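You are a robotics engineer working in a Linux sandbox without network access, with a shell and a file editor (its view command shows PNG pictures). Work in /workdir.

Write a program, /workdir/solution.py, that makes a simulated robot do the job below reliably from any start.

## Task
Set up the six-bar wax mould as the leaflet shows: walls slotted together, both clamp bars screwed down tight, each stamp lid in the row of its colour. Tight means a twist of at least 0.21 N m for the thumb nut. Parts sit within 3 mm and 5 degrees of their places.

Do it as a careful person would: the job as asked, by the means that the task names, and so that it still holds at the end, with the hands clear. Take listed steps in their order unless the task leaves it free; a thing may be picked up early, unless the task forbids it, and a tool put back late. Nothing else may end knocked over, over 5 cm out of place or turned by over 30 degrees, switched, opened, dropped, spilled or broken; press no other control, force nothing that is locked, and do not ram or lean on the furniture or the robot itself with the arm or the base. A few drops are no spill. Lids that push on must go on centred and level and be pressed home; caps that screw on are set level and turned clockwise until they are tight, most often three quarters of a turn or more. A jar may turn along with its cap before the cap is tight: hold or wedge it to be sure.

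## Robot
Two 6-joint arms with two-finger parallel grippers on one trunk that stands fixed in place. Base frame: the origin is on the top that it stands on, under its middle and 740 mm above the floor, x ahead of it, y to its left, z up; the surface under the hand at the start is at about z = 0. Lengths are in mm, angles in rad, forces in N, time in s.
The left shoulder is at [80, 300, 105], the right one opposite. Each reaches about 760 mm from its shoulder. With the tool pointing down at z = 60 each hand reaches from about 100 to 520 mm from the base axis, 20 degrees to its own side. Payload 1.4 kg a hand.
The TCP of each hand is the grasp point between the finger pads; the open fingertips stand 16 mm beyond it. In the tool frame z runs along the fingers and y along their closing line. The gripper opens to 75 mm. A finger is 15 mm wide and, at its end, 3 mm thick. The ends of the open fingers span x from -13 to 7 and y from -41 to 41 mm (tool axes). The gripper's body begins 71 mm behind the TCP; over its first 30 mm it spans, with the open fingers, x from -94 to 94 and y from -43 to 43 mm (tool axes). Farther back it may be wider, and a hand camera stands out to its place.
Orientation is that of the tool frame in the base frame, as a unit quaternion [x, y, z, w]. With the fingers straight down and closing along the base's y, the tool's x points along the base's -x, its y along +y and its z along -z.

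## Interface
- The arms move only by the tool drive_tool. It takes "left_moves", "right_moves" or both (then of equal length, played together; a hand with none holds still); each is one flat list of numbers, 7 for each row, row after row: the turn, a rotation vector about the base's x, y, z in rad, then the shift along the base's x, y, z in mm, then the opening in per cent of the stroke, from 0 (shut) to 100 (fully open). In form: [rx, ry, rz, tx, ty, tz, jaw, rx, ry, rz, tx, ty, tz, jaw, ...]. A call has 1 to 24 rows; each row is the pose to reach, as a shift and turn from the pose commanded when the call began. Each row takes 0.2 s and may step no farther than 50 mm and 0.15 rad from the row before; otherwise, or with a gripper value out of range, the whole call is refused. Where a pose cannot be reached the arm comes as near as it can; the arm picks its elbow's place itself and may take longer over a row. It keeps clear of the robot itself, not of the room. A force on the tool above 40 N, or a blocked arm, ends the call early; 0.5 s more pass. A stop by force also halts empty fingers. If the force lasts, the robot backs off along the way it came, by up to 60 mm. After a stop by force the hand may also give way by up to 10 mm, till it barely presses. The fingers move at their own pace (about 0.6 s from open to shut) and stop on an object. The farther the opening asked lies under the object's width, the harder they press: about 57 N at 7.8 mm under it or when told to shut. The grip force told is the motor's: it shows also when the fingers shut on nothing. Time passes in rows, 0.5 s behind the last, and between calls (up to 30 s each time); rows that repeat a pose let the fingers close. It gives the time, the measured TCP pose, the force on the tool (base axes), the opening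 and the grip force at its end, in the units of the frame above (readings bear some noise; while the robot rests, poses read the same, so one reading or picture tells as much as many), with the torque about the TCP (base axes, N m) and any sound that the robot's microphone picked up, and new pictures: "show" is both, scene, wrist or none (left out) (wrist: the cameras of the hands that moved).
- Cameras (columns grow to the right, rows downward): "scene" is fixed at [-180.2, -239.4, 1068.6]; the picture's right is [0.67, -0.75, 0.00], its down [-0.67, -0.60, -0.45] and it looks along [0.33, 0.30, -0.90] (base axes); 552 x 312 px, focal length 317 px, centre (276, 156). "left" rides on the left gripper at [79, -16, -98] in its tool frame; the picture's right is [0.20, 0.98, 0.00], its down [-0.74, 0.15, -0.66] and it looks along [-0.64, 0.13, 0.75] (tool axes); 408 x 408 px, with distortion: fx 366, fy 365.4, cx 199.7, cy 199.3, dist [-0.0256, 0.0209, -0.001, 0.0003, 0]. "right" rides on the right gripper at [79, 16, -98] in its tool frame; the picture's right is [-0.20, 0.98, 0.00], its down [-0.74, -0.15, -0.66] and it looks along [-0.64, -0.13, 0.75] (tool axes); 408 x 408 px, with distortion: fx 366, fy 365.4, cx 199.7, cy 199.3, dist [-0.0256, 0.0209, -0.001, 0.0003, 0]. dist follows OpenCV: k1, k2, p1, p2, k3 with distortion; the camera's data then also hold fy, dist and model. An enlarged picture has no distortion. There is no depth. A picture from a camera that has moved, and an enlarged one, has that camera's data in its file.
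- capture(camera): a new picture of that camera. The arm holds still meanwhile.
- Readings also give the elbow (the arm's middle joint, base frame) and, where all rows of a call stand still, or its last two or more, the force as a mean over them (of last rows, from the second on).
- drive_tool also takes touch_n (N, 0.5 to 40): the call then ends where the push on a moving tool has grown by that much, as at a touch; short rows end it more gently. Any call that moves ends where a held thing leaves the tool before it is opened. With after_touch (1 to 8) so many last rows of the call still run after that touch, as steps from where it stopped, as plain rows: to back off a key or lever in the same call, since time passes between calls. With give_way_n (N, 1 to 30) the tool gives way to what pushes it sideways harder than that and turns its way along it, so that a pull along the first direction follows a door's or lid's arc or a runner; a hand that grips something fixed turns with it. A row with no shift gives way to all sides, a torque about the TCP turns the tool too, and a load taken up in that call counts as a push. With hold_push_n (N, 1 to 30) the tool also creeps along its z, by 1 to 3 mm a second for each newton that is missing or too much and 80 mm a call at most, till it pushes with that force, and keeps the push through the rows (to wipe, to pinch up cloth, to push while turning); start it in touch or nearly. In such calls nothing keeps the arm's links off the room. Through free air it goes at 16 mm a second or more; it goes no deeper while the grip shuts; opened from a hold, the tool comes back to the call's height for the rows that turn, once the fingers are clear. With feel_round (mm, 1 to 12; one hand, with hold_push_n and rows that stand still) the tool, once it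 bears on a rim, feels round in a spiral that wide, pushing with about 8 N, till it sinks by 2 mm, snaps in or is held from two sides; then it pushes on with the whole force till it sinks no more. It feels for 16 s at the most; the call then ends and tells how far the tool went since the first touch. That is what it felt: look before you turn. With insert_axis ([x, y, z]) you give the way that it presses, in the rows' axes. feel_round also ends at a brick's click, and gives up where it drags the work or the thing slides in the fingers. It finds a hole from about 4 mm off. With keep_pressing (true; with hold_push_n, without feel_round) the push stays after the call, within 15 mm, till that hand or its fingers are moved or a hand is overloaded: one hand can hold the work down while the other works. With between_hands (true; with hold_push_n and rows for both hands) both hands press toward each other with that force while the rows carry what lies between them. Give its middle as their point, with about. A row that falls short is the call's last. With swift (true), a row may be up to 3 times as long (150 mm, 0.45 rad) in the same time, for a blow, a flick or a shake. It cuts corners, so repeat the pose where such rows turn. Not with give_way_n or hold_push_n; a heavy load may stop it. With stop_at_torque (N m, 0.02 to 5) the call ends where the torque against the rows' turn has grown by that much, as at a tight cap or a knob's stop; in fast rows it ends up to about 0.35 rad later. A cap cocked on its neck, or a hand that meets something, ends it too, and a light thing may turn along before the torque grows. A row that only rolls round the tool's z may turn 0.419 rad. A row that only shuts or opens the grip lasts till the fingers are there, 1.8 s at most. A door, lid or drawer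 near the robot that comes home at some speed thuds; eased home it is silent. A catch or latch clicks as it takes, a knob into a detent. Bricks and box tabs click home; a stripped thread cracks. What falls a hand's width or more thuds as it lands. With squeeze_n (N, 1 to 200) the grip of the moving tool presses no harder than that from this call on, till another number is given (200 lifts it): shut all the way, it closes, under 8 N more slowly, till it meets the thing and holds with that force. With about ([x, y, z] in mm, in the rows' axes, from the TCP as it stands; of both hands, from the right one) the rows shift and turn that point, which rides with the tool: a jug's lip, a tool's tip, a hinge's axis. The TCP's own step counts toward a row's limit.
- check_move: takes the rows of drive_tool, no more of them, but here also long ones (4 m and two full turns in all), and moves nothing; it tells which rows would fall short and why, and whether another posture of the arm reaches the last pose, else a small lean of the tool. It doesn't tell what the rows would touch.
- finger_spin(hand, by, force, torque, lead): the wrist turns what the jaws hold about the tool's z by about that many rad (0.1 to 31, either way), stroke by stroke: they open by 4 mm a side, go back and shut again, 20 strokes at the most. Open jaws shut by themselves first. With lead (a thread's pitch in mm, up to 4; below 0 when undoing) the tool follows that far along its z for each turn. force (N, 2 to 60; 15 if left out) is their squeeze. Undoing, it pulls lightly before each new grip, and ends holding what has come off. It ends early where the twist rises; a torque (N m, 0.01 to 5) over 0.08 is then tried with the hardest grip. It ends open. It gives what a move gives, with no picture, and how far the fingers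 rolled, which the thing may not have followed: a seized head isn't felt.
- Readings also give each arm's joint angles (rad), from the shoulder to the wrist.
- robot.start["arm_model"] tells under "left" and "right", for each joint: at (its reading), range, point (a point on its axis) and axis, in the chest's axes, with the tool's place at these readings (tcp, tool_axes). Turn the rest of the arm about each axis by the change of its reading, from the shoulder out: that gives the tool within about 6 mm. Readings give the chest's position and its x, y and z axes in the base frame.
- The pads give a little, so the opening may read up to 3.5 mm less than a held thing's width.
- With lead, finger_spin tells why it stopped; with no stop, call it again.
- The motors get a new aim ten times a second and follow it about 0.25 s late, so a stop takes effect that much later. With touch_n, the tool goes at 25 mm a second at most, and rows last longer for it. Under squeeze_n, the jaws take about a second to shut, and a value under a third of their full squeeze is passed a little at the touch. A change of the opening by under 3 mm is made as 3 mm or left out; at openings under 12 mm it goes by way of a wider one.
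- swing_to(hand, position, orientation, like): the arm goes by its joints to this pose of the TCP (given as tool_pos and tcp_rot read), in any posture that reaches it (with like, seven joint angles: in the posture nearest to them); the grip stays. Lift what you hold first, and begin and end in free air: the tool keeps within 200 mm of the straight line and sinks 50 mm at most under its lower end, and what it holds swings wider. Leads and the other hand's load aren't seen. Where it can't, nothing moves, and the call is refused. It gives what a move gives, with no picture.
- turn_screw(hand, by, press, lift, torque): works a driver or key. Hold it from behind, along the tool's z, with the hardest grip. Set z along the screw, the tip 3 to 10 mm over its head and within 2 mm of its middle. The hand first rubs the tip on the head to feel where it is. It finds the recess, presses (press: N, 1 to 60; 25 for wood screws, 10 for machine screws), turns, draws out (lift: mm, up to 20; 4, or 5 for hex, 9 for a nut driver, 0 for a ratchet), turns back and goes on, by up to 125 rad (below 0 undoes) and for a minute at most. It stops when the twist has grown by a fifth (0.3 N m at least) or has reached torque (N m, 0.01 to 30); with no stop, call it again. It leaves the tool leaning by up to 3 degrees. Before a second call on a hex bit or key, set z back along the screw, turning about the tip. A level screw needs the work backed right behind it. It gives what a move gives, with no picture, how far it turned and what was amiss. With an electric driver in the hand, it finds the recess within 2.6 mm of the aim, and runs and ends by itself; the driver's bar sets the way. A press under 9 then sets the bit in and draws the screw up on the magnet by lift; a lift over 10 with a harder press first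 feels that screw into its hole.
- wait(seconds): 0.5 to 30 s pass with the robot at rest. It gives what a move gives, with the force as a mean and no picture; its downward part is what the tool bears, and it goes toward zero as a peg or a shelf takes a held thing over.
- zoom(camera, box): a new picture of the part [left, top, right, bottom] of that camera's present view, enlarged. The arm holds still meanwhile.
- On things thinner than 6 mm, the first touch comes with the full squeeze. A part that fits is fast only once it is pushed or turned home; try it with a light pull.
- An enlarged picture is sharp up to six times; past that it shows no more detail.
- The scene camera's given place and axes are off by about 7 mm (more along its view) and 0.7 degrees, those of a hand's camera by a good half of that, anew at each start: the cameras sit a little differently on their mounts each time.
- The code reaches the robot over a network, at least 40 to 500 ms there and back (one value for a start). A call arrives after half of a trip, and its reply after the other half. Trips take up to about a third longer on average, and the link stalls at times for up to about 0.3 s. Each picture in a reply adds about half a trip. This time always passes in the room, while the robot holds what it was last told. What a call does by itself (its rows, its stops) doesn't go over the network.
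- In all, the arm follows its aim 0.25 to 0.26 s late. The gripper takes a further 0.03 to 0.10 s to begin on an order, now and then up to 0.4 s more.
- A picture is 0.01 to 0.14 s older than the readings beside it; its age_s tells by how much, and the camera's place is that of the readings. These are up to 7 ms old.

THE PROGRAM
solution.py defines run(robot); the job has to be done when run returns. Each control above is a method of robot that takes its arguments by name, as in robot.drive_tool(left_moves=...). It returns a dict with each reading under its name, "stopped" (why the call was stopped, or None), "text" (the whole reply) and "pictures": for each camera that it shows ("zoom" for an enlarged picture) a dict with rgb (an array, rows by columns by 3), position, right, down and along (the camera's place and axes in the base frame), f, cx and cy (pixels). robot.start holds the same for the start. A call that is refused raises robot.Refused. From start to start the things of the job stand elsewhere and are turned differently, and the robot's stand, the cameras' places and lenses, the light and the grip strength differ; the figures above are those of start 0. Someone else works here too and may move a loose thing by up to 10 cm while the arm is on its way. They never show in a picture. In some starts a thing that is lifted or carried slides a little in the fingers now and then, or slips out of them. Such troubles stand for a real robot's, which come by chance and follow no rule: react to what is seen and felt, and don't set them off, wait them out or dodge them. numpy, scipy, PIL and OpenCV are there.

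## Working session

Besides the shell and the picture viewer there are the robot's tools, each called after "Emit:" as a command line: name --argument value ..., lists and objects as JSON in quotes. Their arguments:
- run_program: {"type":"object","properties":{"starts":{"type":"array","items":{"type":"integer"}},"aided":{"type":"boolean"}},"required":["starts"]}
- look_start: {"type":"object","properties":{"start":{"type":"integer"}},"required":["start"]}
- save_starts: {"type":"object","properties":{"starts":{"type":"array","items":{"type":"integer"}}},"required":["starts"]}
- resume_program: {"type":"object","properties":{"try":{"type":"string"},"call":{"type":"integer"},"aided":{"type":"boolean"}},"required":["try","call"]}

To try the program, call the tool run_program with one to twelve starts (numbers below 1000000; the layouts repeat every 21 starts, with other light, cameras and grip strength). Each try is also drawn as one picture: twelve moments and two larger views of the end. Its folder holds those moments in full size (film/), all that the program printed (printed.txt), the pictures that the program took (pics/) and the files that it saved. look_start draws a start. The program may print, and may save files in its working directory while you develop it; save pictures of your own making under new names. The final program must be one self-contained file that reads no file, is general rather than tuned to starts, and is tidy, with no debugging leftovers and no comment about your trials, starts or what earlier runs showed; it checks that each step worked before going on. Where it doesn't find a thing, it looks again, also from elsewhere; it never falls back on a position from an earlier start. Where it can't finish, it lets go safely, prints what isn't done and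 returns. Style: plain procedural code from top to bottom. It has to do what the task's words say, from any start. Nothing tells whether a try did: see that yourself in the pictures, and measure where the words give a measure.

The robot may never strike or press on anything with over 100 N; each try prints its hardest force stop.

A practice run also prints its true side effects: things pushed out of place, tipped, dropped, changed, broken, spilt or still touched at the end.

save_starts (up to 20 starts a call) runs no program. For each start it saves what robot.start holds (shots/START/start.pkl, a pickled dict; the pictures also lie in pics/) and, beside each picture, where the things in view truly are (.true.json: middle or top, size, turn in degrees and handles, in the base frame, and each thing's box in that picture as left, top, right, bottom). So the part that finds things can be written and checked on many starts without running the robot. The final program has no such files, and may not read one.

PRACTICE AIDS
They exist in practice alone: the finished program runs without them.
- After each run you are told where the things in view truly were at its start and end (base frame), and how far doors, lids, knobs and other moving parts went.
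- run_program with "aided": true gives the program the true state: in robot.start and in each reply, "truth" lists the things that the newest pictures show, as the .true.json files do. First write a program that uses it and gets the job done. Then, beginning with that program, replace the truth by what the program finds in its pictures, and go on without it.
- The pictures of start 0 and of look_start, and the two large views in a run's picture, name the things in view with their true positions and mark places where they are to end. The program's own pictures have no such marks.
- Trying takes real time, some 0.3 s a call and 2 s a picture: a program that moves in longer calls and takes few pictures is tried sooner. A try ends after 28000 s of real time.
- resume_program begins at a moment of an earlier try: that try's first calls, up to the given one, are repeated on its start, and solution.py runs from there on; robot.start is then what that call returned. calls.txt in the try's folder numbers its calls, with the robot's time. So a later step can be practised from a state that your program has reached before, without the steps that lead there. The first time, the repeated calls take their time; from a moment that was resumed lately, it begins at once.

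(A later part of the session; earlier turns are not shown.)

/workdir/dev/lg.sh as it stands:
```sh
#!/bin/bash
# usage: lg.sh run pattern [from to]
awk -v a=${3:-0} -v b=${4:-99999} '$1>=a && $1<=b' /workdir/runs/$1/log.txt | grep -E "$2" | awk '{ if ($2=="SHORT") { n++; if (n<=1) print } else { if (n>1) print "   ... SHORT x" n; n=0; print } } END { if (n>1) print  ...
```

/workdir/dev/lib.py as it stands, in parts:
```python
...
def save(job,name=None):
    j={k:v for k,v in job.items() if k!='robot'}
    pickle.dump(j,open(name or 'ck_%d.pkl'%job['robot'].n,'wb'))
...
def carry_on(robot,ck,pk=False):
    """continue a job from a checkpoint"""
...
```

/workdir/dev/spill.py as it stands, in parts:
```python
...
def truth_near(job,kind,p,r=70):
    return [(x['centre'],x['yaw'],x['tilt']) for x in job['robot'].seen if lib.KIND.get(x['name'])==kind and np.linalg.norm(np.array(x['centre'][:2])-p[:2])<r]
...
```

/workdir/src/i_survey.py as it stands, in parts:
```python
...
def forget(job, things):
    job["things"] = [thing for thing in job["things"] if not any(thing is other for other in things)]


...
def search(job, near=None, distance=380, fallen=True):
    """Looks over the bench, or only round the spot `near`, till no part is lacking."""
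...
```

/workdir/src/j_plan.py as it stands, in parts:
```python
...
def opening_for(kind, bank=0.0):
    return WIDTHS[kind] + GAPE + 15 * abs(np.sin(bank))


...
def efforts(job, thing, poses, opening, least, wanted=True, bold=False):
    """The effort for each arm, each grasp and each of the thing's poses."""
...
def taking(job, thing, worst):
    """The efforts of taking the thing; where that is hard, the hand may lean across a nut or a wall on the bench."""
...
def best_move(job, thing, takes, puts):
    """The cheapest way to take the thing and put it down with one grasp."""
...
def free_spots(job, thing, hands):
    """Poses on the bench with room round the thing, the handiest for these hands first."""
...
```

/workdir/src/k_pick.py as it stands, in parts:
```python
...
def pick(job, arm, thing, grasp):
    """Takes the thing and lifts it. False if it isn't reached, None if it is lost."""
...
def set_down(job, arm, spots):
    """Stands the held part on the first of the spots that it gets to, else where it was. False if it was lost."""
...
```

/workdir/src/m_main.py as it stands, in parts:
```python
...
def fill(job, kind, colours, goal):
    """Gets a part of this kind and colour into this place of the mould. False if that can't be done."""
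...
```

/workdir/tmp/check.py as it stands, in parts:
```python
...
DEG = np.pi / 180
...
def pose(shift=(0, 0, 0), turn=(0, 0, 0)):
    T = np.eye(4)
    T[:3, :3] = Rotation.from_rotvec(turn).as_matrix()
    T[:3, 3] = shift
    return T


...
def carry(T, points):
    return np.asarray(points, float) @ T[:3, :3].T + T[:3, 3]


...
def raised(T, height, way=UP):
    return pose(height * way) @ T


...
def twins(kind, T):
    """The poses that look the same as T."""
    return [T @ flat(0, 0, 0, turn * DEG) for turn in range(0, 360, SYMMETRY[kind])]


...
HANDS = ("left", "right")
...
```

```bash
cd /workdir && cat > solution.py <<'E'
import sys; sys.path.insert(0,'/workdir/dev')
from spill import *
def lean(job,deg):
    best=None
    for thing in [t for t in job['things'] if t['kind']=='nut' and not t['set']]:
        takes=taking(job,thing,np.inf)
        roll=pose(turn=(0,deg*DEG,0))
        pts=np.array([(9,0,0),(13.85,0,6.2)])
        roll=raised(roll,-carry(roll,pts)[:,2].min())
        spots=[s for h in HANDS for s in islice(free_spots(job,thing,[h]),2)]
        poses=[T@roll for s in spots for T in twins('nut',s)[::2]]
        puts=efforts(job,thing,poses,opening_for('nut')-2,8)
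        m=best_move(job,thing,takes,puts)
        print(m['cost'])
        if best is None or m['cost']<best['cost']: best=m
    if not np.isfinite(best['cost']): print('no way'); return None
    arm,thing=best['arm'],best['thing']; thing['T']=best['start']
    if not pick(job,arm,thing,best['grasp']): print('pick failed'); return None
    set_down(job,arm,[best['end']])
    forget(job,[thing])
    return best['end'][:3,3]*[1,1,0]
def run(robot):
    job,steps=carry_on(robot,'077_start641865/ck_916.pkl')
    for deg in (57,62,67):
        p=lean(job,deg)
        if p is None: continue
        search(job,p)
        kinds=[t['kind'] for t in job['things'] if 'nut' in t['kind']]
        print(job['robot'].n,deg,truth_near(job,'nut',p),kinds); save(job)
        if kinds!=['nut','nut']: break
    while steps[0][0]=='nut' and fill(job,*steps[0]): steps.pop(0)
    print(job['robot'].n,'left',len(steps)); save(job)
E
```

```text
(no output)
```

Emit:
resume_program --try "077_start641865" --call 916 --aided true

```text
start 641865: the program ran to its end; ended at 2974 s after 433 calls; force stops 0; side effects: none; picture: runs/078_start641865/film.png
truly, at the start (base frame, mm): long mould wall middle [376.0, 412.0, 21.0], turned 0.0 degrees; long mould wall middle [376.0, 448.0, 21.0], turned 0.0 degrees; long mould wall middle [376.0, 484.0, 21.0], turned 0.0 degrees; short mould wall middle [195.0, 479.0, 14.0], turned 90.0 degrees; short mould wall middle [524.0, 248.0, 14.0], turned -86.0 degrees; short mould wall middle [376.0, 592.0, 18.0], turned 0.0 degrees; short mould wall middle [425.0, 728.0, 14.0], turned -38.0 degrees; clamp bar middle [207.0, 194.0, 6.0], turned -92.0 degrees; clamp bar middle [254.0, 187.0, 6.0], turned -90.0 degrees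; stamp lid middle [465.0, -47.0, 16.0], turned -87.0 degrees; stamp lid middle [120.0, 108.0, 16.0], turned -74.0 degrees; stamp lid middle [308.0, -273.0, 16.0], turned 102.0 degrees; stamp lid middle [71.0, -137.0, 16.0], turned -152.0 degrees; stamp lid middle [339.0, -57.0, 16.0], turned -62.0 degrees; stamp lid middle [576.0, -173.0, 16.0], turned -131.0 degrees; thumb nut middle [417.0, -143.0, 9.0], turned 167.0 degrees
truly, at the end (base frame, mm): long mould wall middle [464.0, 200.0, 27.0], turned 90.0 degrees; long mould wall middle [401.0, 200.0, 27.0], turned -90.0 degrees; long mould wall middle [338.0, 200.0, 27.0], turned -90.0 degrees; short mould wall middle [402.0, 65.0, 30.0], turned 0.0 degrees; short mould wall middle [402.0, 245.0, 30.0], turned 0.0 degrees; short mould wall middle [401.0, 155.0, 30.0], turned 0.0 degrees; clamp bar middle [255.0, 268.0, 12.0], turned -98.0 degrees; clamp bar middle [539.0, 159.0, 10.0], turned 88.0 degrees; stamp lid middle [465.0, -47.0, 16.0], turned -87.0 degrees; stamp lid middle [71.0, -137.0, 16.0], turned -152.0 degrees; stamp lid middle [339.0, -57.0, 16.0], turned -62.0 degrees; stamp lid middle [576.0, -173.0, 16.0], turned -131.0 degrees; thumb nut middle [323.0, 200.0, 59.0], turned -136.0 degrees; thumb nut middle [479.0, 200.0, 59.0], turned -141.0 degrees; leaflet middle [651.0, 112.0, 133.0], turned -89.0 degrees
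0.6434664553449191
0.8319887750536973
949 57 [([254.0, -58.0, 9.0], -86.0, 0)] ['nut', 'nut']
1.0951007636788395
0.9122800228265373
979 62 [([259.0, -56.0, 9.0], 172.0, 0)] ['nut', 'nut']
1.4415959278229742
1.2689019406064515
1008 67 [([260.0, -53.0, 9.0], 10.0, 0)] ['nut', 'nut']
1199 STOPPED drive_tool stopped in row 2 (left hand): the held thing left the tool; the commanded pose is now the measured one
1349 left 6
```

```bash
cd /workdir && cat runs/077_start641865/printed.txt | cut -c1-300; W=170 dev/lg.sh 077_start641865 "MOVE|OUTCOME|found|gripped|way up|seen|FORCE|STOPPED|rim|low|swayed" 590 1200; echo; W=170 dev/lg.sh 078_start641865 "MOVE|OUTCOME|found|gripped|way up|seen|FORCE|STOPPED|rim|sweep|again"
```

```text
459 short wall outcome None []
593 short wall outcome None []
694 bar outcome False []
865 bar outcome None []
916 left 8
no way to spill nut
916 [([417.0, -143.0, 9.0], 167.0, 0)] [('nut', array([235., -41.,   0.])), ('nut', array([ 418., -145.,    0.]))]
1189 left 6
593   OUTCOME None []
598   found short wall [ 60.37 530.1    0.  ] 89.9
598   MOVE short wall [ 60. 530.] -> [  0. 135.]  cost 0.5 left spot 20 tilt 5 bank 0 head 90 t 306
612   gripped 7.6
632   seen 0.98 0.96 165 [-0.6  -0.1   0.03] top 0.1
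632   OUTCOME True [([400.0, 334.0, 30.0], 180.0, 0)]
632   MOVE bar [254. 186.] -> [78.  0.]  cost 1.2 left spot -2 tilt -0 bank 0 head 269 t 354
646   gripped 19.6
661   rim 0.5
666   low [0.12 0.76 5.96] 7.0
667   swayed [ 1.31  1.49 -0.89] -0.4
668   swayed [ 1.79  1.8  -0.7 ] -0.1
676   seen 0.97 0.95 72 [0.35 0.38 0.06] top 0.3
676   OUTCOME True [([479.0, 201.0, 44.0], 90.0, 0)]
684   MOVE bar [207. 193.] -> [-78.   0.]  cost 1.0 left spot -1 tilt -0 bank 0 head 267 t 431
694   OUTCOME False []
705   MOVE bar [206. 194.] -> [-78.   0.]  cost 1.3 left spot 7 tilt -10 bank 0 head 87 t 447
718   gripped 19.6
728   rim 2.3
773   rim 1.7
821   rim 2.4
865   OUTCOME None []
875   found bar [207.89 115.2    0.  ] 86.6
875   MOVE bar [208. 115.] -> [-78.   0.]  cost 1.0 left spot -2 tilt -0 bank 0 head 267 t 756
891   gripped 19.6
904   rim 2.5
906   low [-0.39  0.31  7.04] 7.5
907   swayed [-1.65  0.99  1.01] 1.2
908   swayed [-1.54  0.25  0.88] 1.2
916   seen 0.99 0.99 139 [ 0.28 -0.81 -0.42] top 0.2
916   OUTCOME True [([323.0, 199.0, 44.0], -90.0, 0)]
916   MOVE nut [235. -41.] -> [78.  0.]  cost 0.7 left spot -2 tilt 5 bank 0 head 199 t 820
931   gripped 26.6
945   rim -1.0
1057   OUTCOME True [([479.0, 200.0, 58.0], 167.0, 0)]
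1057   MOVE nut [ 418. -145.] -> [-78.   0.]  cost 2.4 left spot -6 tilt 30 bank 0 head 312 t 1062
1071   gripped 26.6
1081   rim 0.7
1189   OUTCOME True [([323.0, 200.0, 59.0], -157.0, 0)]

932   gripped 26.6
949   way up {'rolled nut': np.float64(0.74), 'leaning nut': np.float64(0.81), 'upturned nut': np.float64(0.72), 'nut': np.float64(0.94)}
949   found nut [252.43 -56.81   0.  ] -14.4
962   gripped 26.9
979   way up {'rolled nut': np.float64(0.74), 'leaning nut': np.float64(0.75), 'upturned nut': np.float64(0.76), 'nut': np.float64(0.94)}
979   found nut [256.75 -55.2    0.  ] -94.6
991   gripped 26.9
1008   way up {'leaning nut': np.float64(0.75), 'rolled nut': np.float64(0.75), 'upturned nut': np.float64(0.71), 'nut': np.float64(0.95)}
1008   found nut [258.11 -52.     0.  ] -35.0
1008   MOVE nut [258. -52.] -> [78.  0.]  cost 0.8 left spot -2 tilt 5 bank 0 head 205 t -0
1025   gripped 26.0
1046   rim 8.7
1094   rim -0.4
1199 STOPPED stopped in row 2 (left hand): the held thing left the tool; the commanded pose is now the measured one
1203   sweep 120 turned 2236 twists 0.4 [0.09 0.13 0.08 0.05 0.09 0.07 0.1  0.11 0.11 0.06 0.43 0.19 0.38 0.76]
1206   OUTCOME True [([479.0, 200.0, 59.0], -141.0, 0)]
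1206   MOVE nut [ 418. -145.] -> [-78.   0.]  cost 2.4 left spot -6 tilt 30 bank 0 head 312 t 373
1221   gripped 26.3
1231   rim -2.5
1346   sweep 120 turned 2326 twists 0.6 [0.1  0.09 0.04 0.11 0.15 0.62 0.36 0.13 0.51 0.35 0.18 0.21 0.21 0.83]
1349   OUTCOME True [([323.0, 200.0, 59.0], -136.0, 0)]
```

View /workdir/runs/078_start641865/film.png

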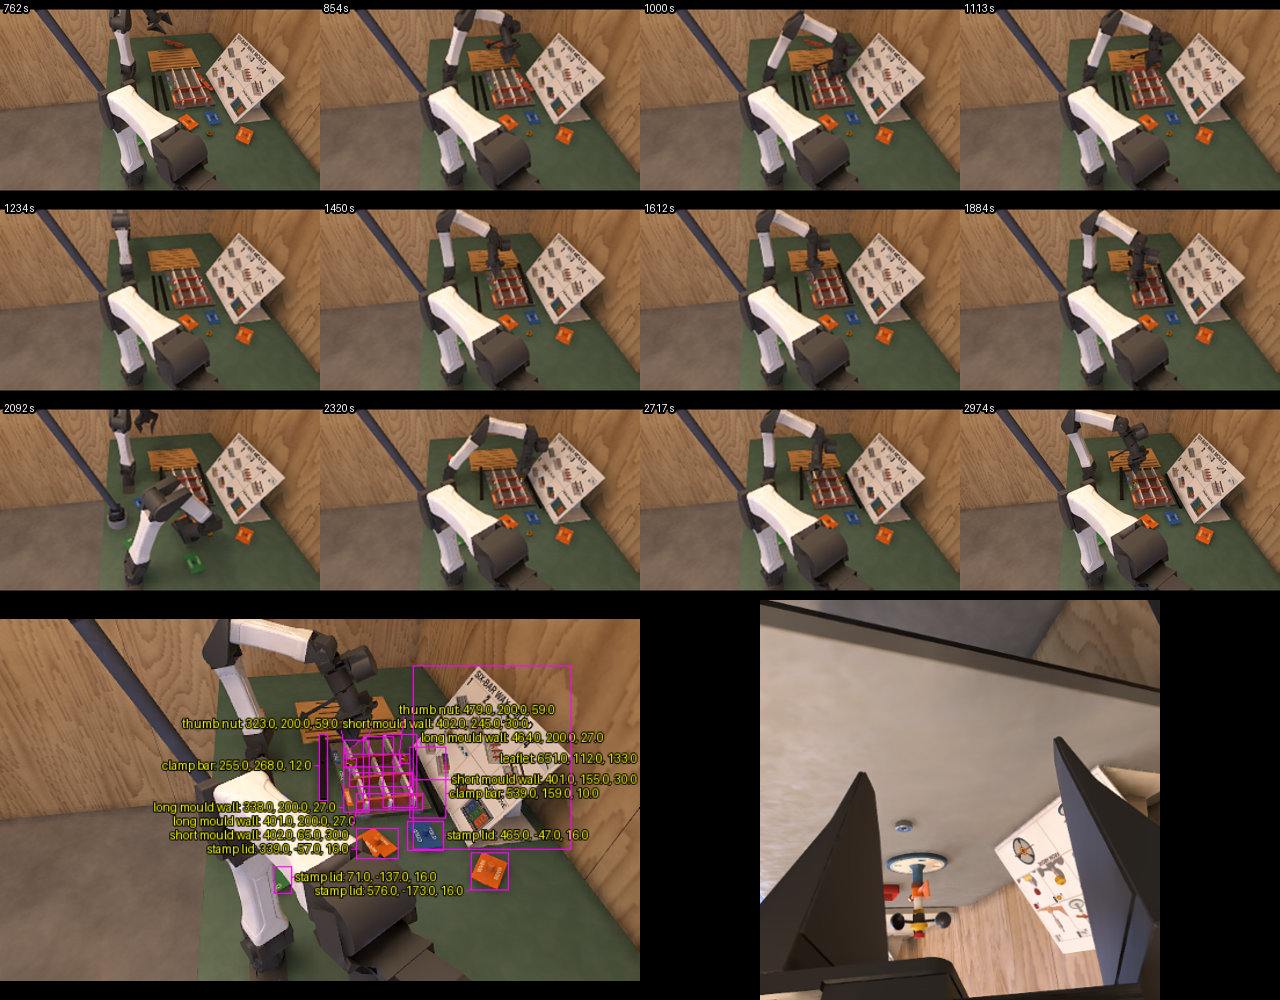

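View /workdir/runs/077_start641865/film.png

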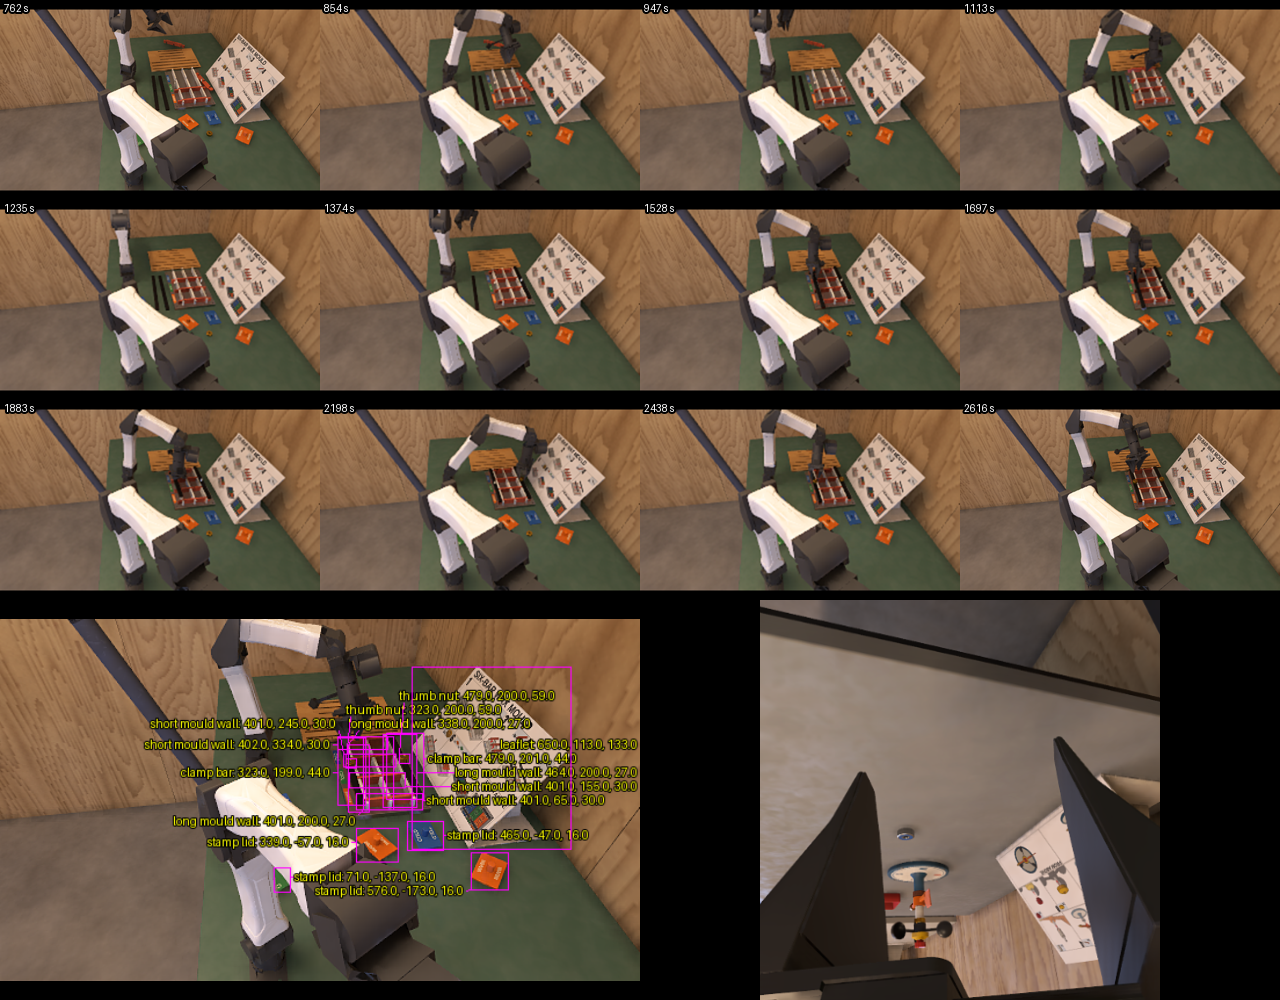

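```bash
cd /workdir && ls runs/077_start641865/film runs/078_start641865/film; head -3 runs/078_start641865/calls.txt | cut -c1-200; for n in 389 598 632 646 661 668 676 684 694 718 865 916; do grep -E "^ *$n[ :.]" runs/077_start641865/calls.txt | cut -c1-120;  grep -E "^ *$n[ :.]" runs/078_start641865/calls.txt | cut -c1-120; done
```

```text
runs/077_start641865/film:
00_762s.png
01_854s.png
02_947s.png
03_1113s.png
04_1235s.png
05_1374s.png
06_1528s.png
07_1697s.png
08_1883s.png
09_2198s.png
10_2438s.png
11_2616s.png

runs/078_start641865/film:
00_762s.png
01_854s.png
02_1000s.png
03_1113s.png
04_1234s.png
05_1450s.png
06_1612s.png
07_1884s.png
08_2092s.png
09_2320s.png
10_2717s.png
11_2974s.png
1 0.2 s capture
2 0.7 s capture
3 4.8 s drive_tool
389 762.8 s capture
389 762.8 s capture
598 1208.7 s capture
598 1208.4 s capture
632 1270.6 s capture
632 1270.2 s capture
646 1295.4 s drive_tool
646 1295.0 s drive_tool
661 1326.6 s drive_tool
661 1326.1 s drive_tool
668 1353.4 s drive_tool
668 1352.9 s drive_tool
676 1367.5 s capture
676 1367.9 s capture
684 1377.1 s check_move
684 1377.5 s check_move
694 1395.8 s drive_tool
694 1396.2 s drive_tool
718 1426.2 s drive_tool
718 1426.7 s drive_tool
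865 1819.8 s drive_tool
865 1820.5 s drive_tool
916 1925.6 s capture
916 1927.5 s capture
```

```bash
cd /workdir && python3 dev/build.py && wc -l solution.py && awk 'length>120' solution.py | wc -l && python3 -m pyflakes solution.py 2>&1 | head; grep -c "note_" solution.py; cp -r src src_079; cp solution.py tmp/final_079.py; python3 -c "
import random; random.seed(79); s=[random.randrange(1000,1000000) for _ in range(12)]; print(s,[x%21 for x in s])"
```

```text
unused: [] twice: []
2140 lines; longest 120
2139 solution.py
0
python3.13: No module named pyflakes
0
[153396, 459755, 367489, 625800, 171850, 253612, 258837, 759873, 727013, 519487, 163550, 70372] [12, 2, 10, 0, 7, 16, 12, 9, 14, 10, 2, 1]
```

Emit:
run_program --starts '[153396,459755,367489,625800,171850,253612,258837,759873,727013,519487,163550,70372]' --aided false

```text
start 153396: the program ran to its end; ended at 2150 s after 1294 calls; force stops 0; side effects: none; picture: runs/079_start153396/film.png
truly, at the start (base frame, mm): long mould wall middle [376.0, 212.0, 21.0], turned 0.0 degrees; long mould wall middle [376.0, 248.0, 21.0], turned 0.0 degrees; long mould wall middle [376.0, 284.0, 21.0], turned 0.0 degrees; short mould wall middle [376.0, 320.0, 18.0], turned 0.0 degrees; short mould wall middle [376.0, 356.0, 18.0], turned 0.0 degrees; short mould wall middle [330.0, 518.0, 14.0], turned -29.0 degrees; short mould wall middle [376.0, 428.0, 18.0], turned 0.0 degrees; clamp bar middle [169.0, 25.0, 6.0], turned -90.0 degrees; clamp bar middle [231.0, 8.0, 6.0], turned -100.0 degrees; stamp lid middle [483.0, -283.0, 16.0], turned -101.0 degrees; stamp lid middle [314.0, -395.0, 16.0], turned 179.0 degrees; stamp lid middle [165.0, -404.0, 16.0], turned -16.0 degrees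; stamp lid middle [281.0, -271.0, 16.0], turned -81.0 degrees; stamp lid middle [386.0, -284.0, 16.0], turned -85.0 degrees; stamp lid middle [582.0, -448.0, 16.0], turned 118.0 degrees; thumb nut middle [338.0, -506.0, 9.0], turned 119.0 degrees
truly, at the end (base frame, mm): long mould wall middle [464.0, 0.0, 27.0], turned -90.0 degrees; long mould wall middle [401.0, 0.0, 27.0], turned -90.0 degrees; long mould wall middle [338.0, 0.0, 27.0], turned -90.0 degrees; short mould wall middle [401.0, 136.0, 30.0], turned 0.0 degrees; short mould wall middle [401.0, 46.0, 30.0], turned 0.0 degrees; short mould wall middle [401.0, -135.0, 30.0], turned 0.0 degrees; clamp bar middle [479.0, -1.0, 44.0], turned -90.0 degrees; clamp bar middle [323.0, -1.0, 44.0], turned -90.0 degrees; stamp lid middle [369.0, 1.0, 54.0], turned -90.0 degrees; stamp lid middle [432.0, 1.0, 54.0], turned 90.0 degrees; stamp lid middle [432.0, -90.0, 54.0], turned -90.0 degrees; stamp lid middle [369.0, -90.0, 54.0], turned 90.0 degrees
The mould is set up.

start 459755: the program ran to its end; ended at 1981 s after 1272 calls; force stops 0; side effects: none; picture: runs/079_start459755/film.png
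truly, at the start (base frame, mm): long mould wall middle [376.0, 412.0, 21.0], turned 0.0 degrees; long mould wall middle [376.0, 448.0, 21.0], turned 0.0 degrees; long mould wall middle [376.0, 484.0, 21.0], turned 0.0 degrees; short mould wall middle [376.0, 520.0, 18.0], turned 0.0 degrees; short mould wall middle [334.0, 374.0, 14.0], turned -178.0 degrees; short mould wall middle [468.0, 714.0, 14.0], turned 32.0 degrees; short mould wall middle [376.0, 628.0, 18.0], turned 0.0 degrees; clamp bar middle [162.0, 313.0, 6.0], turned 98.0 degrees; clamp bar middle [251.0, 155.0, 6.0], turned 101.0 degrees; stamp lid middle [621.0, -146.0, 16.0], turned 83.0 degrees; stamp lid middle [281.0, -281.0, 16.0], turned -79.0 degrees; stamp lid middle [141.0, -92.0, 16.0], turned 75.0 degrees; stamp lid middle [296.0, -135.0, 16.0], turned 2.0 degrees; stamp lid middle [468.0, -89.0, 16.0], turned -26.0 degrees; stamp lid middle [405.0, -217.0, 16.0], turned -66.0 degrees; thumb nut middle [365.0, -62.0, 9.0], turned 174.0 degrees
truly, at the end (base frame, mm): long mould wall middle [464.0, 200.0, 27.0], turned 90.0 degrees; long mould wall middle [401.0, 200.0, 27.0], turned -90.0 degrees; long mould wall middle [338.0, 200.0, 27.0], turned -90.0 degrees; short mould wall middle [402.0, 65.0, 30.0], turned 0.0 degrees; short mould wall middle [401.0, 335.0, 30.0], turned -180.0 degrees; short mould wall middle [401.0, 245.0, 30.0], turned 0.0 degrees; short mould wall middle [401.0, 155.0, 30.0], turned 0.0 degrees; clamp bar middle [323.0, 199.0, 44.0], turned -90.0 degrees; clamp bar middle [479.0, 200.0, 44.0], turned -90.0 degrees; stamp lid middle [369.0, 290.0, 54.0], turned -90.0 degrees; stamp lid middle [432.0, 291.0, 54.0], turned -90.0 degrees; stamp lid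 middle [432.0, 200.0, 54.0], turned 90.0 degrees; stamp lid middle [369.0, 200.0, 54.0], turned 90.0 degrees; stamp lid middle [433.0, 111.0, 54.0], turned -90.0 degrees; stamp lid middle [369.0, 110.0, 54.0], turned -90.0 degrees; thumb nut middle [479.0, 200.0, 58.0], turned -157.0 degrees
The mould is set up.

start 367489: the program ran to its end; ended at 2126 s after 1211 calls; force stops 0; side effects: none; picture: runs/079_start367489/film.png
truly, at the start (base frame, mm): long mould wall middle [376.0, 412.0, 21.0], turned 0.0 degrees; long mould wall middle [376.0, 448.0, 21.0], turned 0.0 degrees; long mould wall middle [376.0, 484.0, 21.0], turned 0.0 degrees; short mould wall middle [376.0, 520.0, 18.0], turned 0.0 degrees; short mould wall middle [376.0, 556.0, 18.0], turned 0.0 degrees; short mould wall middle [266.0, 676.0, 14.0], turned -170.0 degrees; short mould wall middle [376.0, 628.0, 18.0], turned 0.0 degrees; clamp bar middle [184.0, 205.0, 6.0], turned -102.0 degrees; clamp bar middle [258.0, 216.0, 6.0], turned -91.0 degrees; stamp lid middle [313.0, -191.0, 16.0], turned -103.0 degrees; stamp lid middle [673.0, -166.0, 16.0], turned -63.0 degrees; stamp lid middle [280.0, -50.0, 16.0], turned -58.0 degrees; stamp lid middle [524.0, -147.0, 16.0], turned 76.0 degrees; stamp lid middle [412.0, -304.0, 16.0], turned -150.0 degrees; thumb nut middle [189.0, -38.0, 9.0], turned -159.0 degrees; thumb nut middle [101.0, -74.0, 9.0], turned 101.0 degrees
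truly, at the end (base frame, mm): long mould wall middle [464.0, 200.0, 27.0], turned 90.0 degrees; long mould wall middle [401.0, 200.0, 27.0], turned -90.0 degrees; long mould wall middle [338.0, 200.0, 27.0], turned -90.0 degrees; short mould wall middle [401.0, 65.0, 30.0], turned 0.0 degrees; short mould wall middle [401.0, 155.0, 30.0], turned 0.0 degrees; short mould wall middle [401.0, 245.0, 30.0], turned 180.0 degrees; short mould wall middle [402.0, 335.0, 30.0], turned 0.0 degrees; clamp bar middle [323.0, 199.0, 44.0], turned -91.0 degrees; clamp bar middle [479.0, 201.0, 44.0], turned 90.0 degrees; stamp lid middle [433.0, 290.0, 54.0], turned 90.0 degrees; stamp lid middle [370.0, 290.0, 54.0], turned -90.0 degrees; stamp lid middle [369.0, 200.0, 54.0], turned 90.0 degrees; stamp lid middle [432.0, 199.0, 54.0], turned -90.0 degrees; stamp lid middle [369.0, 110.0, 54.0], turned 90.0 degrees; stamp lid middle [432.0, 110.0, 54.0], turned -90.0 degrees; thumb nut middle [479.0, 200.0, 59.0], turned -130.0 degrees
The mould is set up.

start 625800: the program ran to its end; ended at 1852 s after 1082 calls; force stops 0; side effects: none; picture: runs/079_start625800/film.png
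truly, at the start (base frame, mm): long mould wall middle [376.0, 412.0, 21.0], turned 0.0 degrees; long mould wall middle [376.0, 448.0, 21.0], turned 0.0 degrees; long mould wall middle [376.0, 484.0, 21.0], turned 0.0 degrees; short mould wall middle [524.0, 248.0, 14.0], turned -86.0 degrees; short mould wall middle [376.0, 592.0, 18.0], turned 0.0 degrees; short mould wall middle [425.0, 728.0, 14.0], turned -38.0 degrees; clamp bar middle [207.0, 194.0, 6.0], turned -92.0 degrees; clamp bar middle [254.0, 187.0, 6.0], turned -90.0 degrees; stamp lid middle [465.0, -47.0, 16.0], turned -87.0 degrees; stamp lid middle [120.0, 108.0, 16.0], turned -74.0 degrees; stamp lid middle [308.0, -273.0, 16.0], turned 102.0 degrees; stamp lid middle [71.0, -137.0, 16.0], turned -152.0 degrees; stamp lid middle [339.0, -57.0, 16.0], turned -62.0 degrees; stamp lid middle [576.0, -173.0, 16.0], turned -131.0 degrees; thumb nut middle [417.0, -143.0, 9.0], turned 167.0 degrees; thumb nut middle [234.0, -39.0, 9.0], turned 11.0 degrees
truly, at the end (base frame, mm): long mould wall middle [464.0, 200.0, 27.0], turned 90.0 degrees; long mould wall middle [401.0, 200.0, 27.0], turned -90.0 degrees; long mould wall middle [338.0, 200.0, 27.0], turned -90.0 degrees; short mould wall middle [401.0, 65.0, 30.0], turned 0.0 degrees; short mould wall middle [401.0, 245.0, 30.0], turned 180.0 degrees; short mould wall middle [401.0, 155.0, 30.0], turned 0.0 degrees; short mould wall middle [402.0, 335.0, 30.0], turned 179.0 degrees; clamp bar middle [323.0, 200.0, 44.0], turned -90.0 degrees; clamp bar middle [479.0, 200.0, 44.0], turned 90.0 degrees; stamp lid middle [369.0, 290.0, 54.0], turned -90.0 degrees; stamp lid middle [432.0, 290.0, 54.0], turned 90.0 degrees; stamp lid middle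 [369.0, 200.0, 54.0], turned 90.0 degrees; stamp lid middle [432.0, 200.0, 54.0], turned -90.0 degrees; stamp lid middle [432.0, 110.0, 54.0], turned -90.0 degrees; stamp lid middle [370.0, 110.0, 54.0], turned -90.0 degrees; thumb nut middle [323.0, 200.0, 59.0], turned -149.0 degrees
The mould is set up.

start 171850: the program ran to its end; ended at 1927 s after 1495 calls; force stops 0; side effects: none; picture: runs/079_start171850/film.png
truly, at the start (base frame, mm): long mould wall middle [376.0, 212.0, 21.0], turned 0.0 degrees; long mould wall middle [376.0, 248.0, 21.0], turned 0.0 degrees; long mould wall middle [376.0, 284.0, 21.0], turned 0.0 degrees; short mould wall middle [484.0, 503.0, 14.0], turned 173.0 degrees; short mould wall middle [376.0, 356.0, 18.0], turned 0.0 degrees; short mould wall middle [376.0, 392.0, 18.0], turned 0.0 degrees; short mould wall middle [376.0, 428.0, 18.0], turned 0.0 degrees; clamp bar middle [177.0, 27.0, 6.0], turned -90.0 degrees; clamp bar middle [245.0, 2.0, 6.0], turned -93.0 degrees; stamp lid middle [303.0, -252.0, 16.0], turned 63.0 degrees; stamp lid middle [187.0, -395.0, 16.0], turned 67.0 degrees; stamp lid middle [375.0, -374.0, 16.0], turned -76.0 degrees; stamp lid middle [148.0, -203.0, 16.0], turned 2.0 degrees; stamp lid middle [460.0, -259.0, 16.0], turned -30.0 degrees; stamp lid middle [549.0, -398.0, 16.0], turned -26.0 degrees; thumb nut middle [303.0, -367.0, 9.0], turned 84.0 degrees
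truly, at the end (base frame, mm): long mould wall middle [464.0, 0.0, 27.0], turned -90.0 degrees; long mould wall middle [338.0, 0.0, 27.0], turned -90.0 degrees; long mould wall middle [401.0, 0.0, 27.0], turned -90.0 degrees; short mould wall middle [401.0, 135.0, 30.0], turned -180.0 degrees; short mould wall middle [402.0, -45.0, 30.0], turned 0.0 degrees; short mould wall middle [401.0, 45.0, 30.0], turned 0.0 degrees; short mould wall middle [402.0, -135.0, 30.0], turned 0.0 degrees; clamp bar middle [323.0, -1.0, 44.0], turned -90.0 degrees; clamp bar middle [479.0, 0.0, 44.0], turned -90.0 degrees; stamp lid middle [432.0, 90.0, 54.0], turned 90.0 degrees; stamp lid middle [370.0, 91.0, 54.0], turned 90.0 degrees; stamp lid middle [433.0, 0.0, 54.0], turned -90.0 degrees; stamp lid middle [369.0, 1.0, 54.0], turned 90.0 degrees; stamp lid middle [433.0, -89.0, 54.0], turned -90.0 degrees; stamp lid middle [370.0, -90.0, 54.0], turned 90.0 degrees; thumb nut middle [479.0, 0.0, 58.0], turned 50.0 degrees
The mould is set up.

start 253612: the program ran to its end; ended at 1591 s after 1026 calls; force stops 0; side effects: none; picture: runs/079_start253612/film.png
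truly, at the start (base frame, mm): long mould wall middle [376.0, 212.0, 21.0], turned 0.0 degrees; long mould wall middle [376.0, 248.0, 21.0], turned 0.0 degrees; long mould wall middle [376.0, 284.0, 21.0], turned 0.0 degrees; short mould wall middle [376.0, 320.0, 18.0], turned 0.0 degrees; short mould wall middle [376.0, 356.0, 18.0], turned 0.0 degrees; short mould wall middle [376.0, 392.0, 18.0], turned 0.0 degrees; short mould wall middle [303.0, 477.0, 14.0], turned 0.0 degrees; clamp bar middle [204.0, 20.0, 6.0], turned -105.0 degrees; clamp bar middle [130.0, -180.0, 6.0], turned 177.0 degrees; stamp lid middle [640.0, -332.0, 16.0], turned 50.0 degrees; stamp lid middle [181.0, -368.0, 16.0], turned -168.0 degrees; stamp lid middle [399.0, -349.0, 16.0], turned -87.0 degrees; stamp lid middle [267.0, -256.0, 16.0], turned -162.0 degrees; stamp lid middle [429.0, -229.0, 16.0], turned 61.0 degrees; stamp lid middle [410.0, -496.0, 16.0], turned 8.0 degrees; thumb nut middle [130.0, -244.0, 9.0], turned 139.0 degrees
truly, at the end (base frame, mm): long mould wall middle [464.0, 0.0, 27.0], turned -90.0 degrees; long mould wall middle [401.0, 0.0, 27.0], turned -90.0 degrees; long mould wall middle [369.0, 271.0, 15.0], turned 0.0 degrees; short mould wall middle [376.0, 320.0, 18.0], turned 0.0 degrees; short mould wall middle [376.0, 356.0, 18.0], turned 0.0 degrees; short mould wall middle [376.0, 392.0, 18.0], turned 0.0 degrees; short mould wall middle [303.0, 477.0, 14.0], turned 0.0 degrees; clamp bar middle [204.0, 20.0, 6.0], turned -105.0 degrees; clamp bar middle [130.0, -180.0, 6.0], turned 177.0 degrees; stamp lid middle [640.0, -332.0, 16.0], turned 50.0 degrees; stamp lid middle [181.0, -368.0, 16.0], turned -168.0 degrees; stamp lid middle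 [399.0, -349.0, 16.0], turned -87.0 degrees; stamp lid middle [267.0, -256.0, 16.0], turned -162.0 degrees; stamp lid middle [429.0, -229.0, 16.0], turned 61.0 degrees; stamp lid middle [410.0, -496.0, 16.0], turned 8.0 degrees; thumb nut middle [130.0, -244.0, 9.0], turned 139.0 degrees
Not in place: 1 x long wall, 4 x short wall, 2 x bar, 2 x nut, 6 x lid

start 258837: the program ran to its end; ended at 2230 s after 1195 calls; force stops 0; side effects: none; picture: runs/079_start258837/film.png
truly, at the start (base frame, mm): long mould wall middle [376.0, 212.0, 21.0], turned 0.0 degrees; long mould wall middle [376.0, 248.0, 21.0], turned 0.0 degrees; long mould wall middle [376.0, 284.0, 21.0], turned 0.0 degrees; short mould wall middle [376.0, 320.0, 18.0], turned 0.0 degrees; short mould wall middle [376.0, 356.0, 18.0], turned 0.0 degrees; short mould wall middle [330.0, 518.0, 14.0], turned -29.0 degrees; short mould wall middle [376.0, 428.0, 18.0], turned 0.0 degrees; clamp bar middle [169.0, 25.0, 6.0], turned -90.0 degrees; clamp bar middle [231.0, 8.0, 6.0], turned -100.0 degrees; stamp lid middle [483.0, -283.0, 16.0], turned -101.0 degrees; stamp lid middle [314.0, -395.0, 16.0], turned 179.0 degrees; stamp lid middle [165.0, -404.0, 16.0], turned -16.0 degrees; stamp lid middle [281.0, -271.0, 16.0], turned -81.0 degrees; stamp lid middle [386.0, -284.0, 16.0], turned -85.0 degrees; stamp lid middle [582.0, -448.0, 16.0], turned 118.0 degrees; thumb nut middle [338.0, -506.0, 9.0], turned 119.0 degrees
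truly, at the end (base frame, mm): long mould wall middle [464.0, 0.0, 27.0], turned -90.0 degrees; long mould wall middle [338.0, 0.0, 27.0], turned -90.0 degrees; long mould wall middle [401.0, 0.0, 27.0], turned -90.0 degrees; short mould wall middle [401.0, 46.0, 30.0], turned 0.0 degrees; short mould wall middle [401.0, 136.0, 30.0], turned 0.0 degrees; short mould wall middle [401.0, -134.0, 30.0], turned 0.0 degrees; clamp bar middle [479.0, -1.0, 44.0], turned -89.0 degrees; clamp bar middle [323.0, -1.0, 44.0], turned -90.0 degrees; stamp lid middle [432.0, 91.0, 54.0], turned -90.0 degrees; stamp lid middle [369.0, 91.0, 54.0], turned 90.0 degrees; stamp lid middle [369.0, 0.0, 54.0], turned -90.0 degrees; stamp lid middle [432.0, 1.0, 54.0], turned 90.0 degrees; stamp lid middle [432.0, -90.0, 54.0], turned -90.0 degrees; stamp lid middle [369.0, -89.0, 54.0], turned 90.0 degrees; thumb nut middle [479.0, 0.0, 59.0], turned -166.0 degrees; thumb nut middle [323.0, 0.0, 59.0], turned -61.0 degrees
The mould is set up.

start 759873: the program ran to its end; ended at 2825 s after 1570 calls; force stops 0; side effects: none; picture: runs/079_start759873/film.png
truly, at the start (base frame, mm): long mould wall middle [376.0, 212.0, 21.0], turned 0.0 degrees; long mould wall middle [376.0, 248.0, 21.0], turned 0.0 degrees; long mould wall middle [376.0, 284.0, 21.0], turned 0.0 degrees; short mould wall middle [376.0, 320.0, 18.0], turned 0.0 degrees; short mould wall middle [147.0, 155.0, 14.0], turned 73.0 degrees; short mould wall middle [376.0, 392.0, 18.0], turned 0.0 degrees; short mould wall middle [376.0, 428.0, 18.0], turned 0.0 degrees; clamp bar middle [215.0, 22.0, 6.0], turned -90.0 degrees; clamp bar middle [262.0, 8.0, 6.0], turned -91.0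 degrees; stamp lid middle [283.0, -416.0, 16.0], turned -177.0 degrees; stamp lid middle [162.0, -383.0, 16.0], turned -173.0 degrees; stamp lid middle [520.0, -389.0, 16.0], turned -75.0 degrees; stamp lid middle [257.0, -214.0, 16.0], turned -41.0 degrees; stamp lid middle [379.0, -235.0, 16.0], turned -88.0 degrees; stamp lid middle [529.0, -273.0, 16.0], turned 91.0 degrees; thumb nut middle [58.0, -173.0, 9.0], turned -145.0 degrees
truly, at the end (base frame, mm): long mould wall middle [464.0, 0.0, 27.0], turned -90.0 degrees; long mould wall middle [401.0, 0.0, 27.0], turned -90.0 degrees; short mould wall middle [401.0, -44.0, 30.0], turned 0.0 degrees; short mould wall middle [401.0, -135.0, 30.0], turned 0.0 degrees; short mould wall middle [401.0, 46.0, 30.0], turned 0.0 degrees; short mould wall middle [401.0, 136.0, 30.0], turned 0.0 degrees; clamp bar middle [323.0, 0.0, 44.0], turned -90.0 degrees; clamp bar middle [479.0, 1.0, 44.0], turned -90.0 degrees; stamp lid middle [432.0, 90.0, 54.0], turned -90.0 degrees; stamp lid middle [369.0, 91.0, 54.0], turned 90.0 degrees; stamp lid middle [369.0, 0.0, 54.0], turned -90.0 degrees; stamp lid middle [432.0, 0.0, 54.0], turned -90.0 degrees; stamp lid middle [432.0, -89.0, 54.0], turned 90.0 degrees; stamp lid middle [369.0, -90.0, 54.0], turned -90.0 degrees; thumb nut middle [323.0, 0.0, 59.0], turned -94.0 degrees; thumb nut middle [479.0, 0.0, 59.0], turned 29.0 degrees
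The mould is set up.

start 727013: the program ran to its end; ended at 2430 s after 1494 calls; force stops 0; side effects: none; picture: runs/079_start727013/film.png
truly, at the start (base frame, mm): long mould wall middle [376.0, 212.0, 21.0], turned 0.0 degrees; long mould wall middle [376.0, 248.0, 21.0], turned 0.0 degrees; long mould wall middle [376.0, 284.0, 21.0], turned 0.0 degrees; short mould wall middle [376.0, 320.0, 18.0], turned 0.0 degrees; short mould wall middle [376.0, 356.0, 18.0], turned 0.0 degrees; short mould wall middle [376.0, 392.0, 18.0], turned 0.0 degrees; short mould wall middle [291.0, 487.0, 14.0], turned 173.0 degrees; clamp bar middle [178.0, 141.0, 6.0], turned 95.0 degrees; clamp bar middle [261.0, -6.0, 6.0], turned -90.0 degrees; stamp lid middle [476.0, -250.0, 16.0], turned -95.0 degrees; stamp lid middle [156.0, -64.0, 16.0], turned 161.0 degrees; stamp lid middle [380.0, -244.0, 16.0], turned -88.0 degrees; stamp lid middle [389.0, -409.0, 16.0], turned -35.0 degrees; stamp lid middle [277.0, -247.0, 16.0], turned -94.0 degrees; stamp lid middle [545.0, -364.0, 16.0], turned -90.0 degrees; thumb nut middle [76.0, 40.0, 9.0], turned -178.0 degrees
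truly, at the end (base frame, mm): long mould wall middle [464.0, 0.0, 27.0], turned -90.0 degrees; long mould wall middle [338.0, 0.0, 27.0], turned -90.0 degrees; long mould wall middle [401.0, 0.0, 27.0], turned -90.0 degrees; short mould wall middle [400.0, -44.0, 30.0], turned 0.0 degrees; short mould wall middle [401.0, 46.0, 30.0], turned 0.0 degrees; short mould wall middle [400.0, 136.0, 30.0], turned 0.0 degrees; clamp bar middle [479.0, 0.0, 44.0], turned 90.0 degrees; clamp bar middle [323.0, -1.0, 44.0], turned -90.0 degrees; stamp lid middle [369.0, 91.0, 54.0], turned 90.0 degrees; stamp lid middle [432.0, 91.0, 54.0], turned -90.0 degrees; stamp lid middle [432.0, 0.0, 54.0], turned 90.0 degrees; stamp lid middle [370.0, 1.0, 54.0], turned -90.0 degrees; stamp lid middle [432.0, -90.0, 54.0], turned -90.0 degrees; stamp lid middle [369.0, -90.0, 54.0], turned 90.0 degrees; thumb nut middle [323.0, 0.0, 59.0], turned 66.0 degrees; thumb nut middle [479.0, 0.0, 59.0], turned -46.0 degrees
The mould is set up.

start 519487: the program ran to its end; ended at 2092 s after 1071 calls; force stops 0; side effects: none; picture: runs/079_start519487/film.png
truly, at the start (base frame, mm): long mould wall middle [376.0, 412.0, 21.0], turned 0.0 degrees; long mould wall middle [376.0, 448.0, 21.0], turned 0.0 degrees; long mould wall middle [376.0, 484.0, 21.0], turned 0.0 degrees; short mould wall middle [376.0, 520.0, 18.0], turned 0.0 degrees; short mould wall middle [376.0, 556.0, 18.0], turned 0.0 degrees; short mould wall middle [266.0, 676.0, 14.0], turned -170.0 degrees; short mould wall middle [376.0, 628.0, 18.0], turned 0.0 degrees; clamp bar middle [184.0, 205.0, 6.0], turned -102.0 degrees; clamp bar middle [258.0, 216.0, 6.0], turned -91.0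 degrees; stamp lid middle [313.0, -191.0, 16.0], turned -103.0 degrees; stamp lid middle [673.0, -166.0, 16.0], turned -63.0 degrees; stamp lid middle [280.0, -50.0, 16.0], turned -58.0 degrees; stamp lid middle [524.0, -147.0, 16.0], turned 76.0 degrees; stamp lid middle [412.0, -304.0, 16.0], turned -150.0 degrees; thumb nut middle [189.0, -38.0, 9.0], turned -159.0 degrees; thumb nut middle [101.0, -74.0, 9.0], turned 101.0 degrees
truly, at the end (base frame, mm): long mould wall middle [464.0, 200.0, 27.0], turned 90.0 degrees; long mould wall middle [401.0, 200.0, 27.0], turned -90.0 degrees; long mould wall middle [338.0, 200.0, 27.0], turned -90.0 degrees; short mould wall middle [402.0, 65.0, 30.0], turned 0.0 degrees; short mould wall middle [402.0, 155.0, 30.0], turned 0.0 degrees; short mould wall middle [402.0, 245.0, 30.0], turned 180.0 degrees; short mould wall middle [402.0, 335.0, 30.0], turned 0.0 degrees; clamp bar middle [323.0, 201.0, 44.0], turned -90.0 degrees; clamp bar middle [479.0, 200.0, 44.0], turned 90.0 degrees; stamp lid middle [432.0, 290.0, 54.0], turned 90.0 degrees; stamp lid middle [370.0, 291.0, 54.0], turned -90.0 degrees; stamp lid middle [370.0, 200.0, 54.0], turned 90.0 degrees; stamp lid middle [432.0, 200.0, 54.0], turned -90.0 degrees; stamp lid middle [370.0, 110.0, 54.0], turned 90.0 degrees; stamp lid middle [433.0, 111.0, 54.0], turned -90.0 degrees; thumb nut middle [479.0, 200.0, 59.0], turned -119.0 degrees
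The mould is set up.

start 163550: the program ran to its end; ended at 2694 s after 1801 calls; force stops 0; side effects: none; picture: runs/079_start163550/film.png
truly, at the start (base frame, mm): long mould wall middle [376.0, 412.0, 21.0], turned 0.0 degrees; long mould wall middle [376.0, 448.0, 21.0], turned 0.0 degrees; long mould wall middle [376.0, 484.0, 21.0], turned 0.0 degrees; short mould wall middle [376.0, 520.0, 18.0], turned 0.0 degrees; short mould wall middle [334.0, 374.0, 14.0], turned -178.0 degrees; short mould wall middle [468.0, 714.0, 14.0], turned 32.0 degrees; short mould wall middle [376.0, 628.0, 18.0], turned 0.0 degrees; clamp bar middle [162.0, 313.0, 6.0], turned 98.0 degrees; clamp bar middle [251.0, 155.0, 6.0], turned 101.0 degrees; stamp lid middle [621.0, -146.0, 16.0], turned 83.0 degrees; stamp lid middle [281.0, -281.0, 16.0], turned -79.0 degrees; stamp lid middle [141.0, -92.0, 16.0], turned 75.0 degrees; stamp lid middle [296.0, -135.0, 16.0], turned 2.0 degrees; stamp lid middle [468.0, -89.0, 16.0], turned -26.0 degrees; stamp lid middle [405.0, -217.0, 16.0], turned -66.0 degrees; thumb nut middle [365.0, -62.0, 9.0], turned 174.0 degrees
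truly, at the end (base frame, mm): long mould wall middle [464.0, 200.0, 27.0], turned 90.0 degrees; long mould wall middle [401.0, 200.0, 27.0], turned -90.0 degrees; long mould wall middle [338.0, 200.0, 27.0], turned -90.0 degrees; short mould wall middle [402.0, 66.0, 30.0], turned 0.0 degrees; short mould wall middle [402.0, 335.0, 30.0], turned -180.0 degrees; short mould wall middle [402.0, 245.0, 30.0], turned 0.0 degrees; short mould wall middle [401.0, 156.0, 30.0], turned 0.0 degrees; clamp bar middle [323.0, 200.0, 44.0], turned -90.0 degrees; clamp bar middle [479.0, 201.0, 44.0], turned -90.0 degrees; stamp lid middle [369.0, 290.0, 54.0], turned -90.0 degrees; stamp lid middle [433.0, 290.0, 54.0], turned -90.0 degrees; stamp lid middle [433.0, 200.0, 54.0], turned 90.0 degrees; stamp lid middle [370.0, 201.0, 54.0], turned 90.0 degrees; stamp lid middle [370.0, 110.0, 54.0], turned 90.0 degrees; stamp lid middle [433.0, 111.0, 54.0], turned -90.0 degrees; thumb nut middle [479.0, 200.0, 58.0], turned -165.0 degrees
The mould is set up.

start 70372: the program ran to its end; ended at 1991 s after 1442 calls; force stops 0; side effects: none; picture: runs/079_start70372/film.png
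truly, at the start (base frame, mm): long mould wall middle [376.0, 212.0, 21.0], turned 0.0 degrees; long mould wall middle [376.0, 248.0, 21.0], turned 0.0 degrees; long mould wall middle [376.0, 284.0, 21.0], turned 0.0 degrees; short mould wall middle [376.0, 320.0, 18.0], turned 0.0 degrees; short mould wall middle [376.0, 356.0, 18.0], turned 0.0 degrees; short mould wall middle [304.0, 490.0, 14.0], turned -155.0 degrees; short mould wall middle [376.0, 428.0, 18.0], turned 0.0 degrees; clamp bar middle [113.0, 40.0, 6.0], turned 97.0 degrees; clamp bar middle [225.0, 31.0, 6.0], turned -88.0 degrees; stamp lid middle [485.0, -266.0, 16.0], turned -89.0 degrees; stamp lid middle [441.0, -428.0, 16.0], turned 63.0 degrees; stamp lid middle [221.0, -476.0, 16.0], turned 85.0 degrees; stamp lid middle [175.0, -173.0, 16.0], turned -11.0 degrees; stamp lid middle [405.0, -294.0, 16.0], turned -95.0 degrees; stamp lid middle [582.0, -349.0, 16.0], turned 72.0 degrees; thumb nut middle [35.0, -116.0, 9.0], turned -76.0 degrees
truly, at the end (base frame, mm): long mould wall middle [464.0, 0.0, 27.0], turned -90.0 degrees; long mould wall middle [338.0, 0.0, 27.0], turned -90.0 degrees; long mould wall middle [401.0, 0.0, 27.0], turned -90.0 degrees; short mould wall middle [401.0, 46.0, 30.0], turned 0.0 degrees; short mould wall middle [401.0, 136.0, 30.0], turned 0.0 degrees; short mould wall middle [401.0, -44.0, 30.0], turned 180.0 degrees; short mould wall middle [401.0, -134.0, 30.0], turned 0.0 degrees; clamp bar middle [323.0, -1.0, 44.0], turned 90.0 degrees; clamp bar middle [479.0, 0.0, 44.0], turned -90.0 degrees; stamp lid middle [369.0, 91.0, 54.0], turned -90.0 degrees; stamp lid middle [432.0, 91.0, 54.0], turned 90.0 degrees; stamp lid middle [369.0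, 1.0, 54.0], turned 90.0 degrees; stamp lid middle [432.0, 1.0, 54.0], turned -90.0 degrees; stamp lid middle [432.0, -89.0, 54.0], turned 90.0 degrees; stamp lid middle [369.0, -89.0, 54.0], turned 90.0 degrees; thumb nut middle [479.0, 0.0, 59.0], turned -63.0 degrees
The mould is set up.
```

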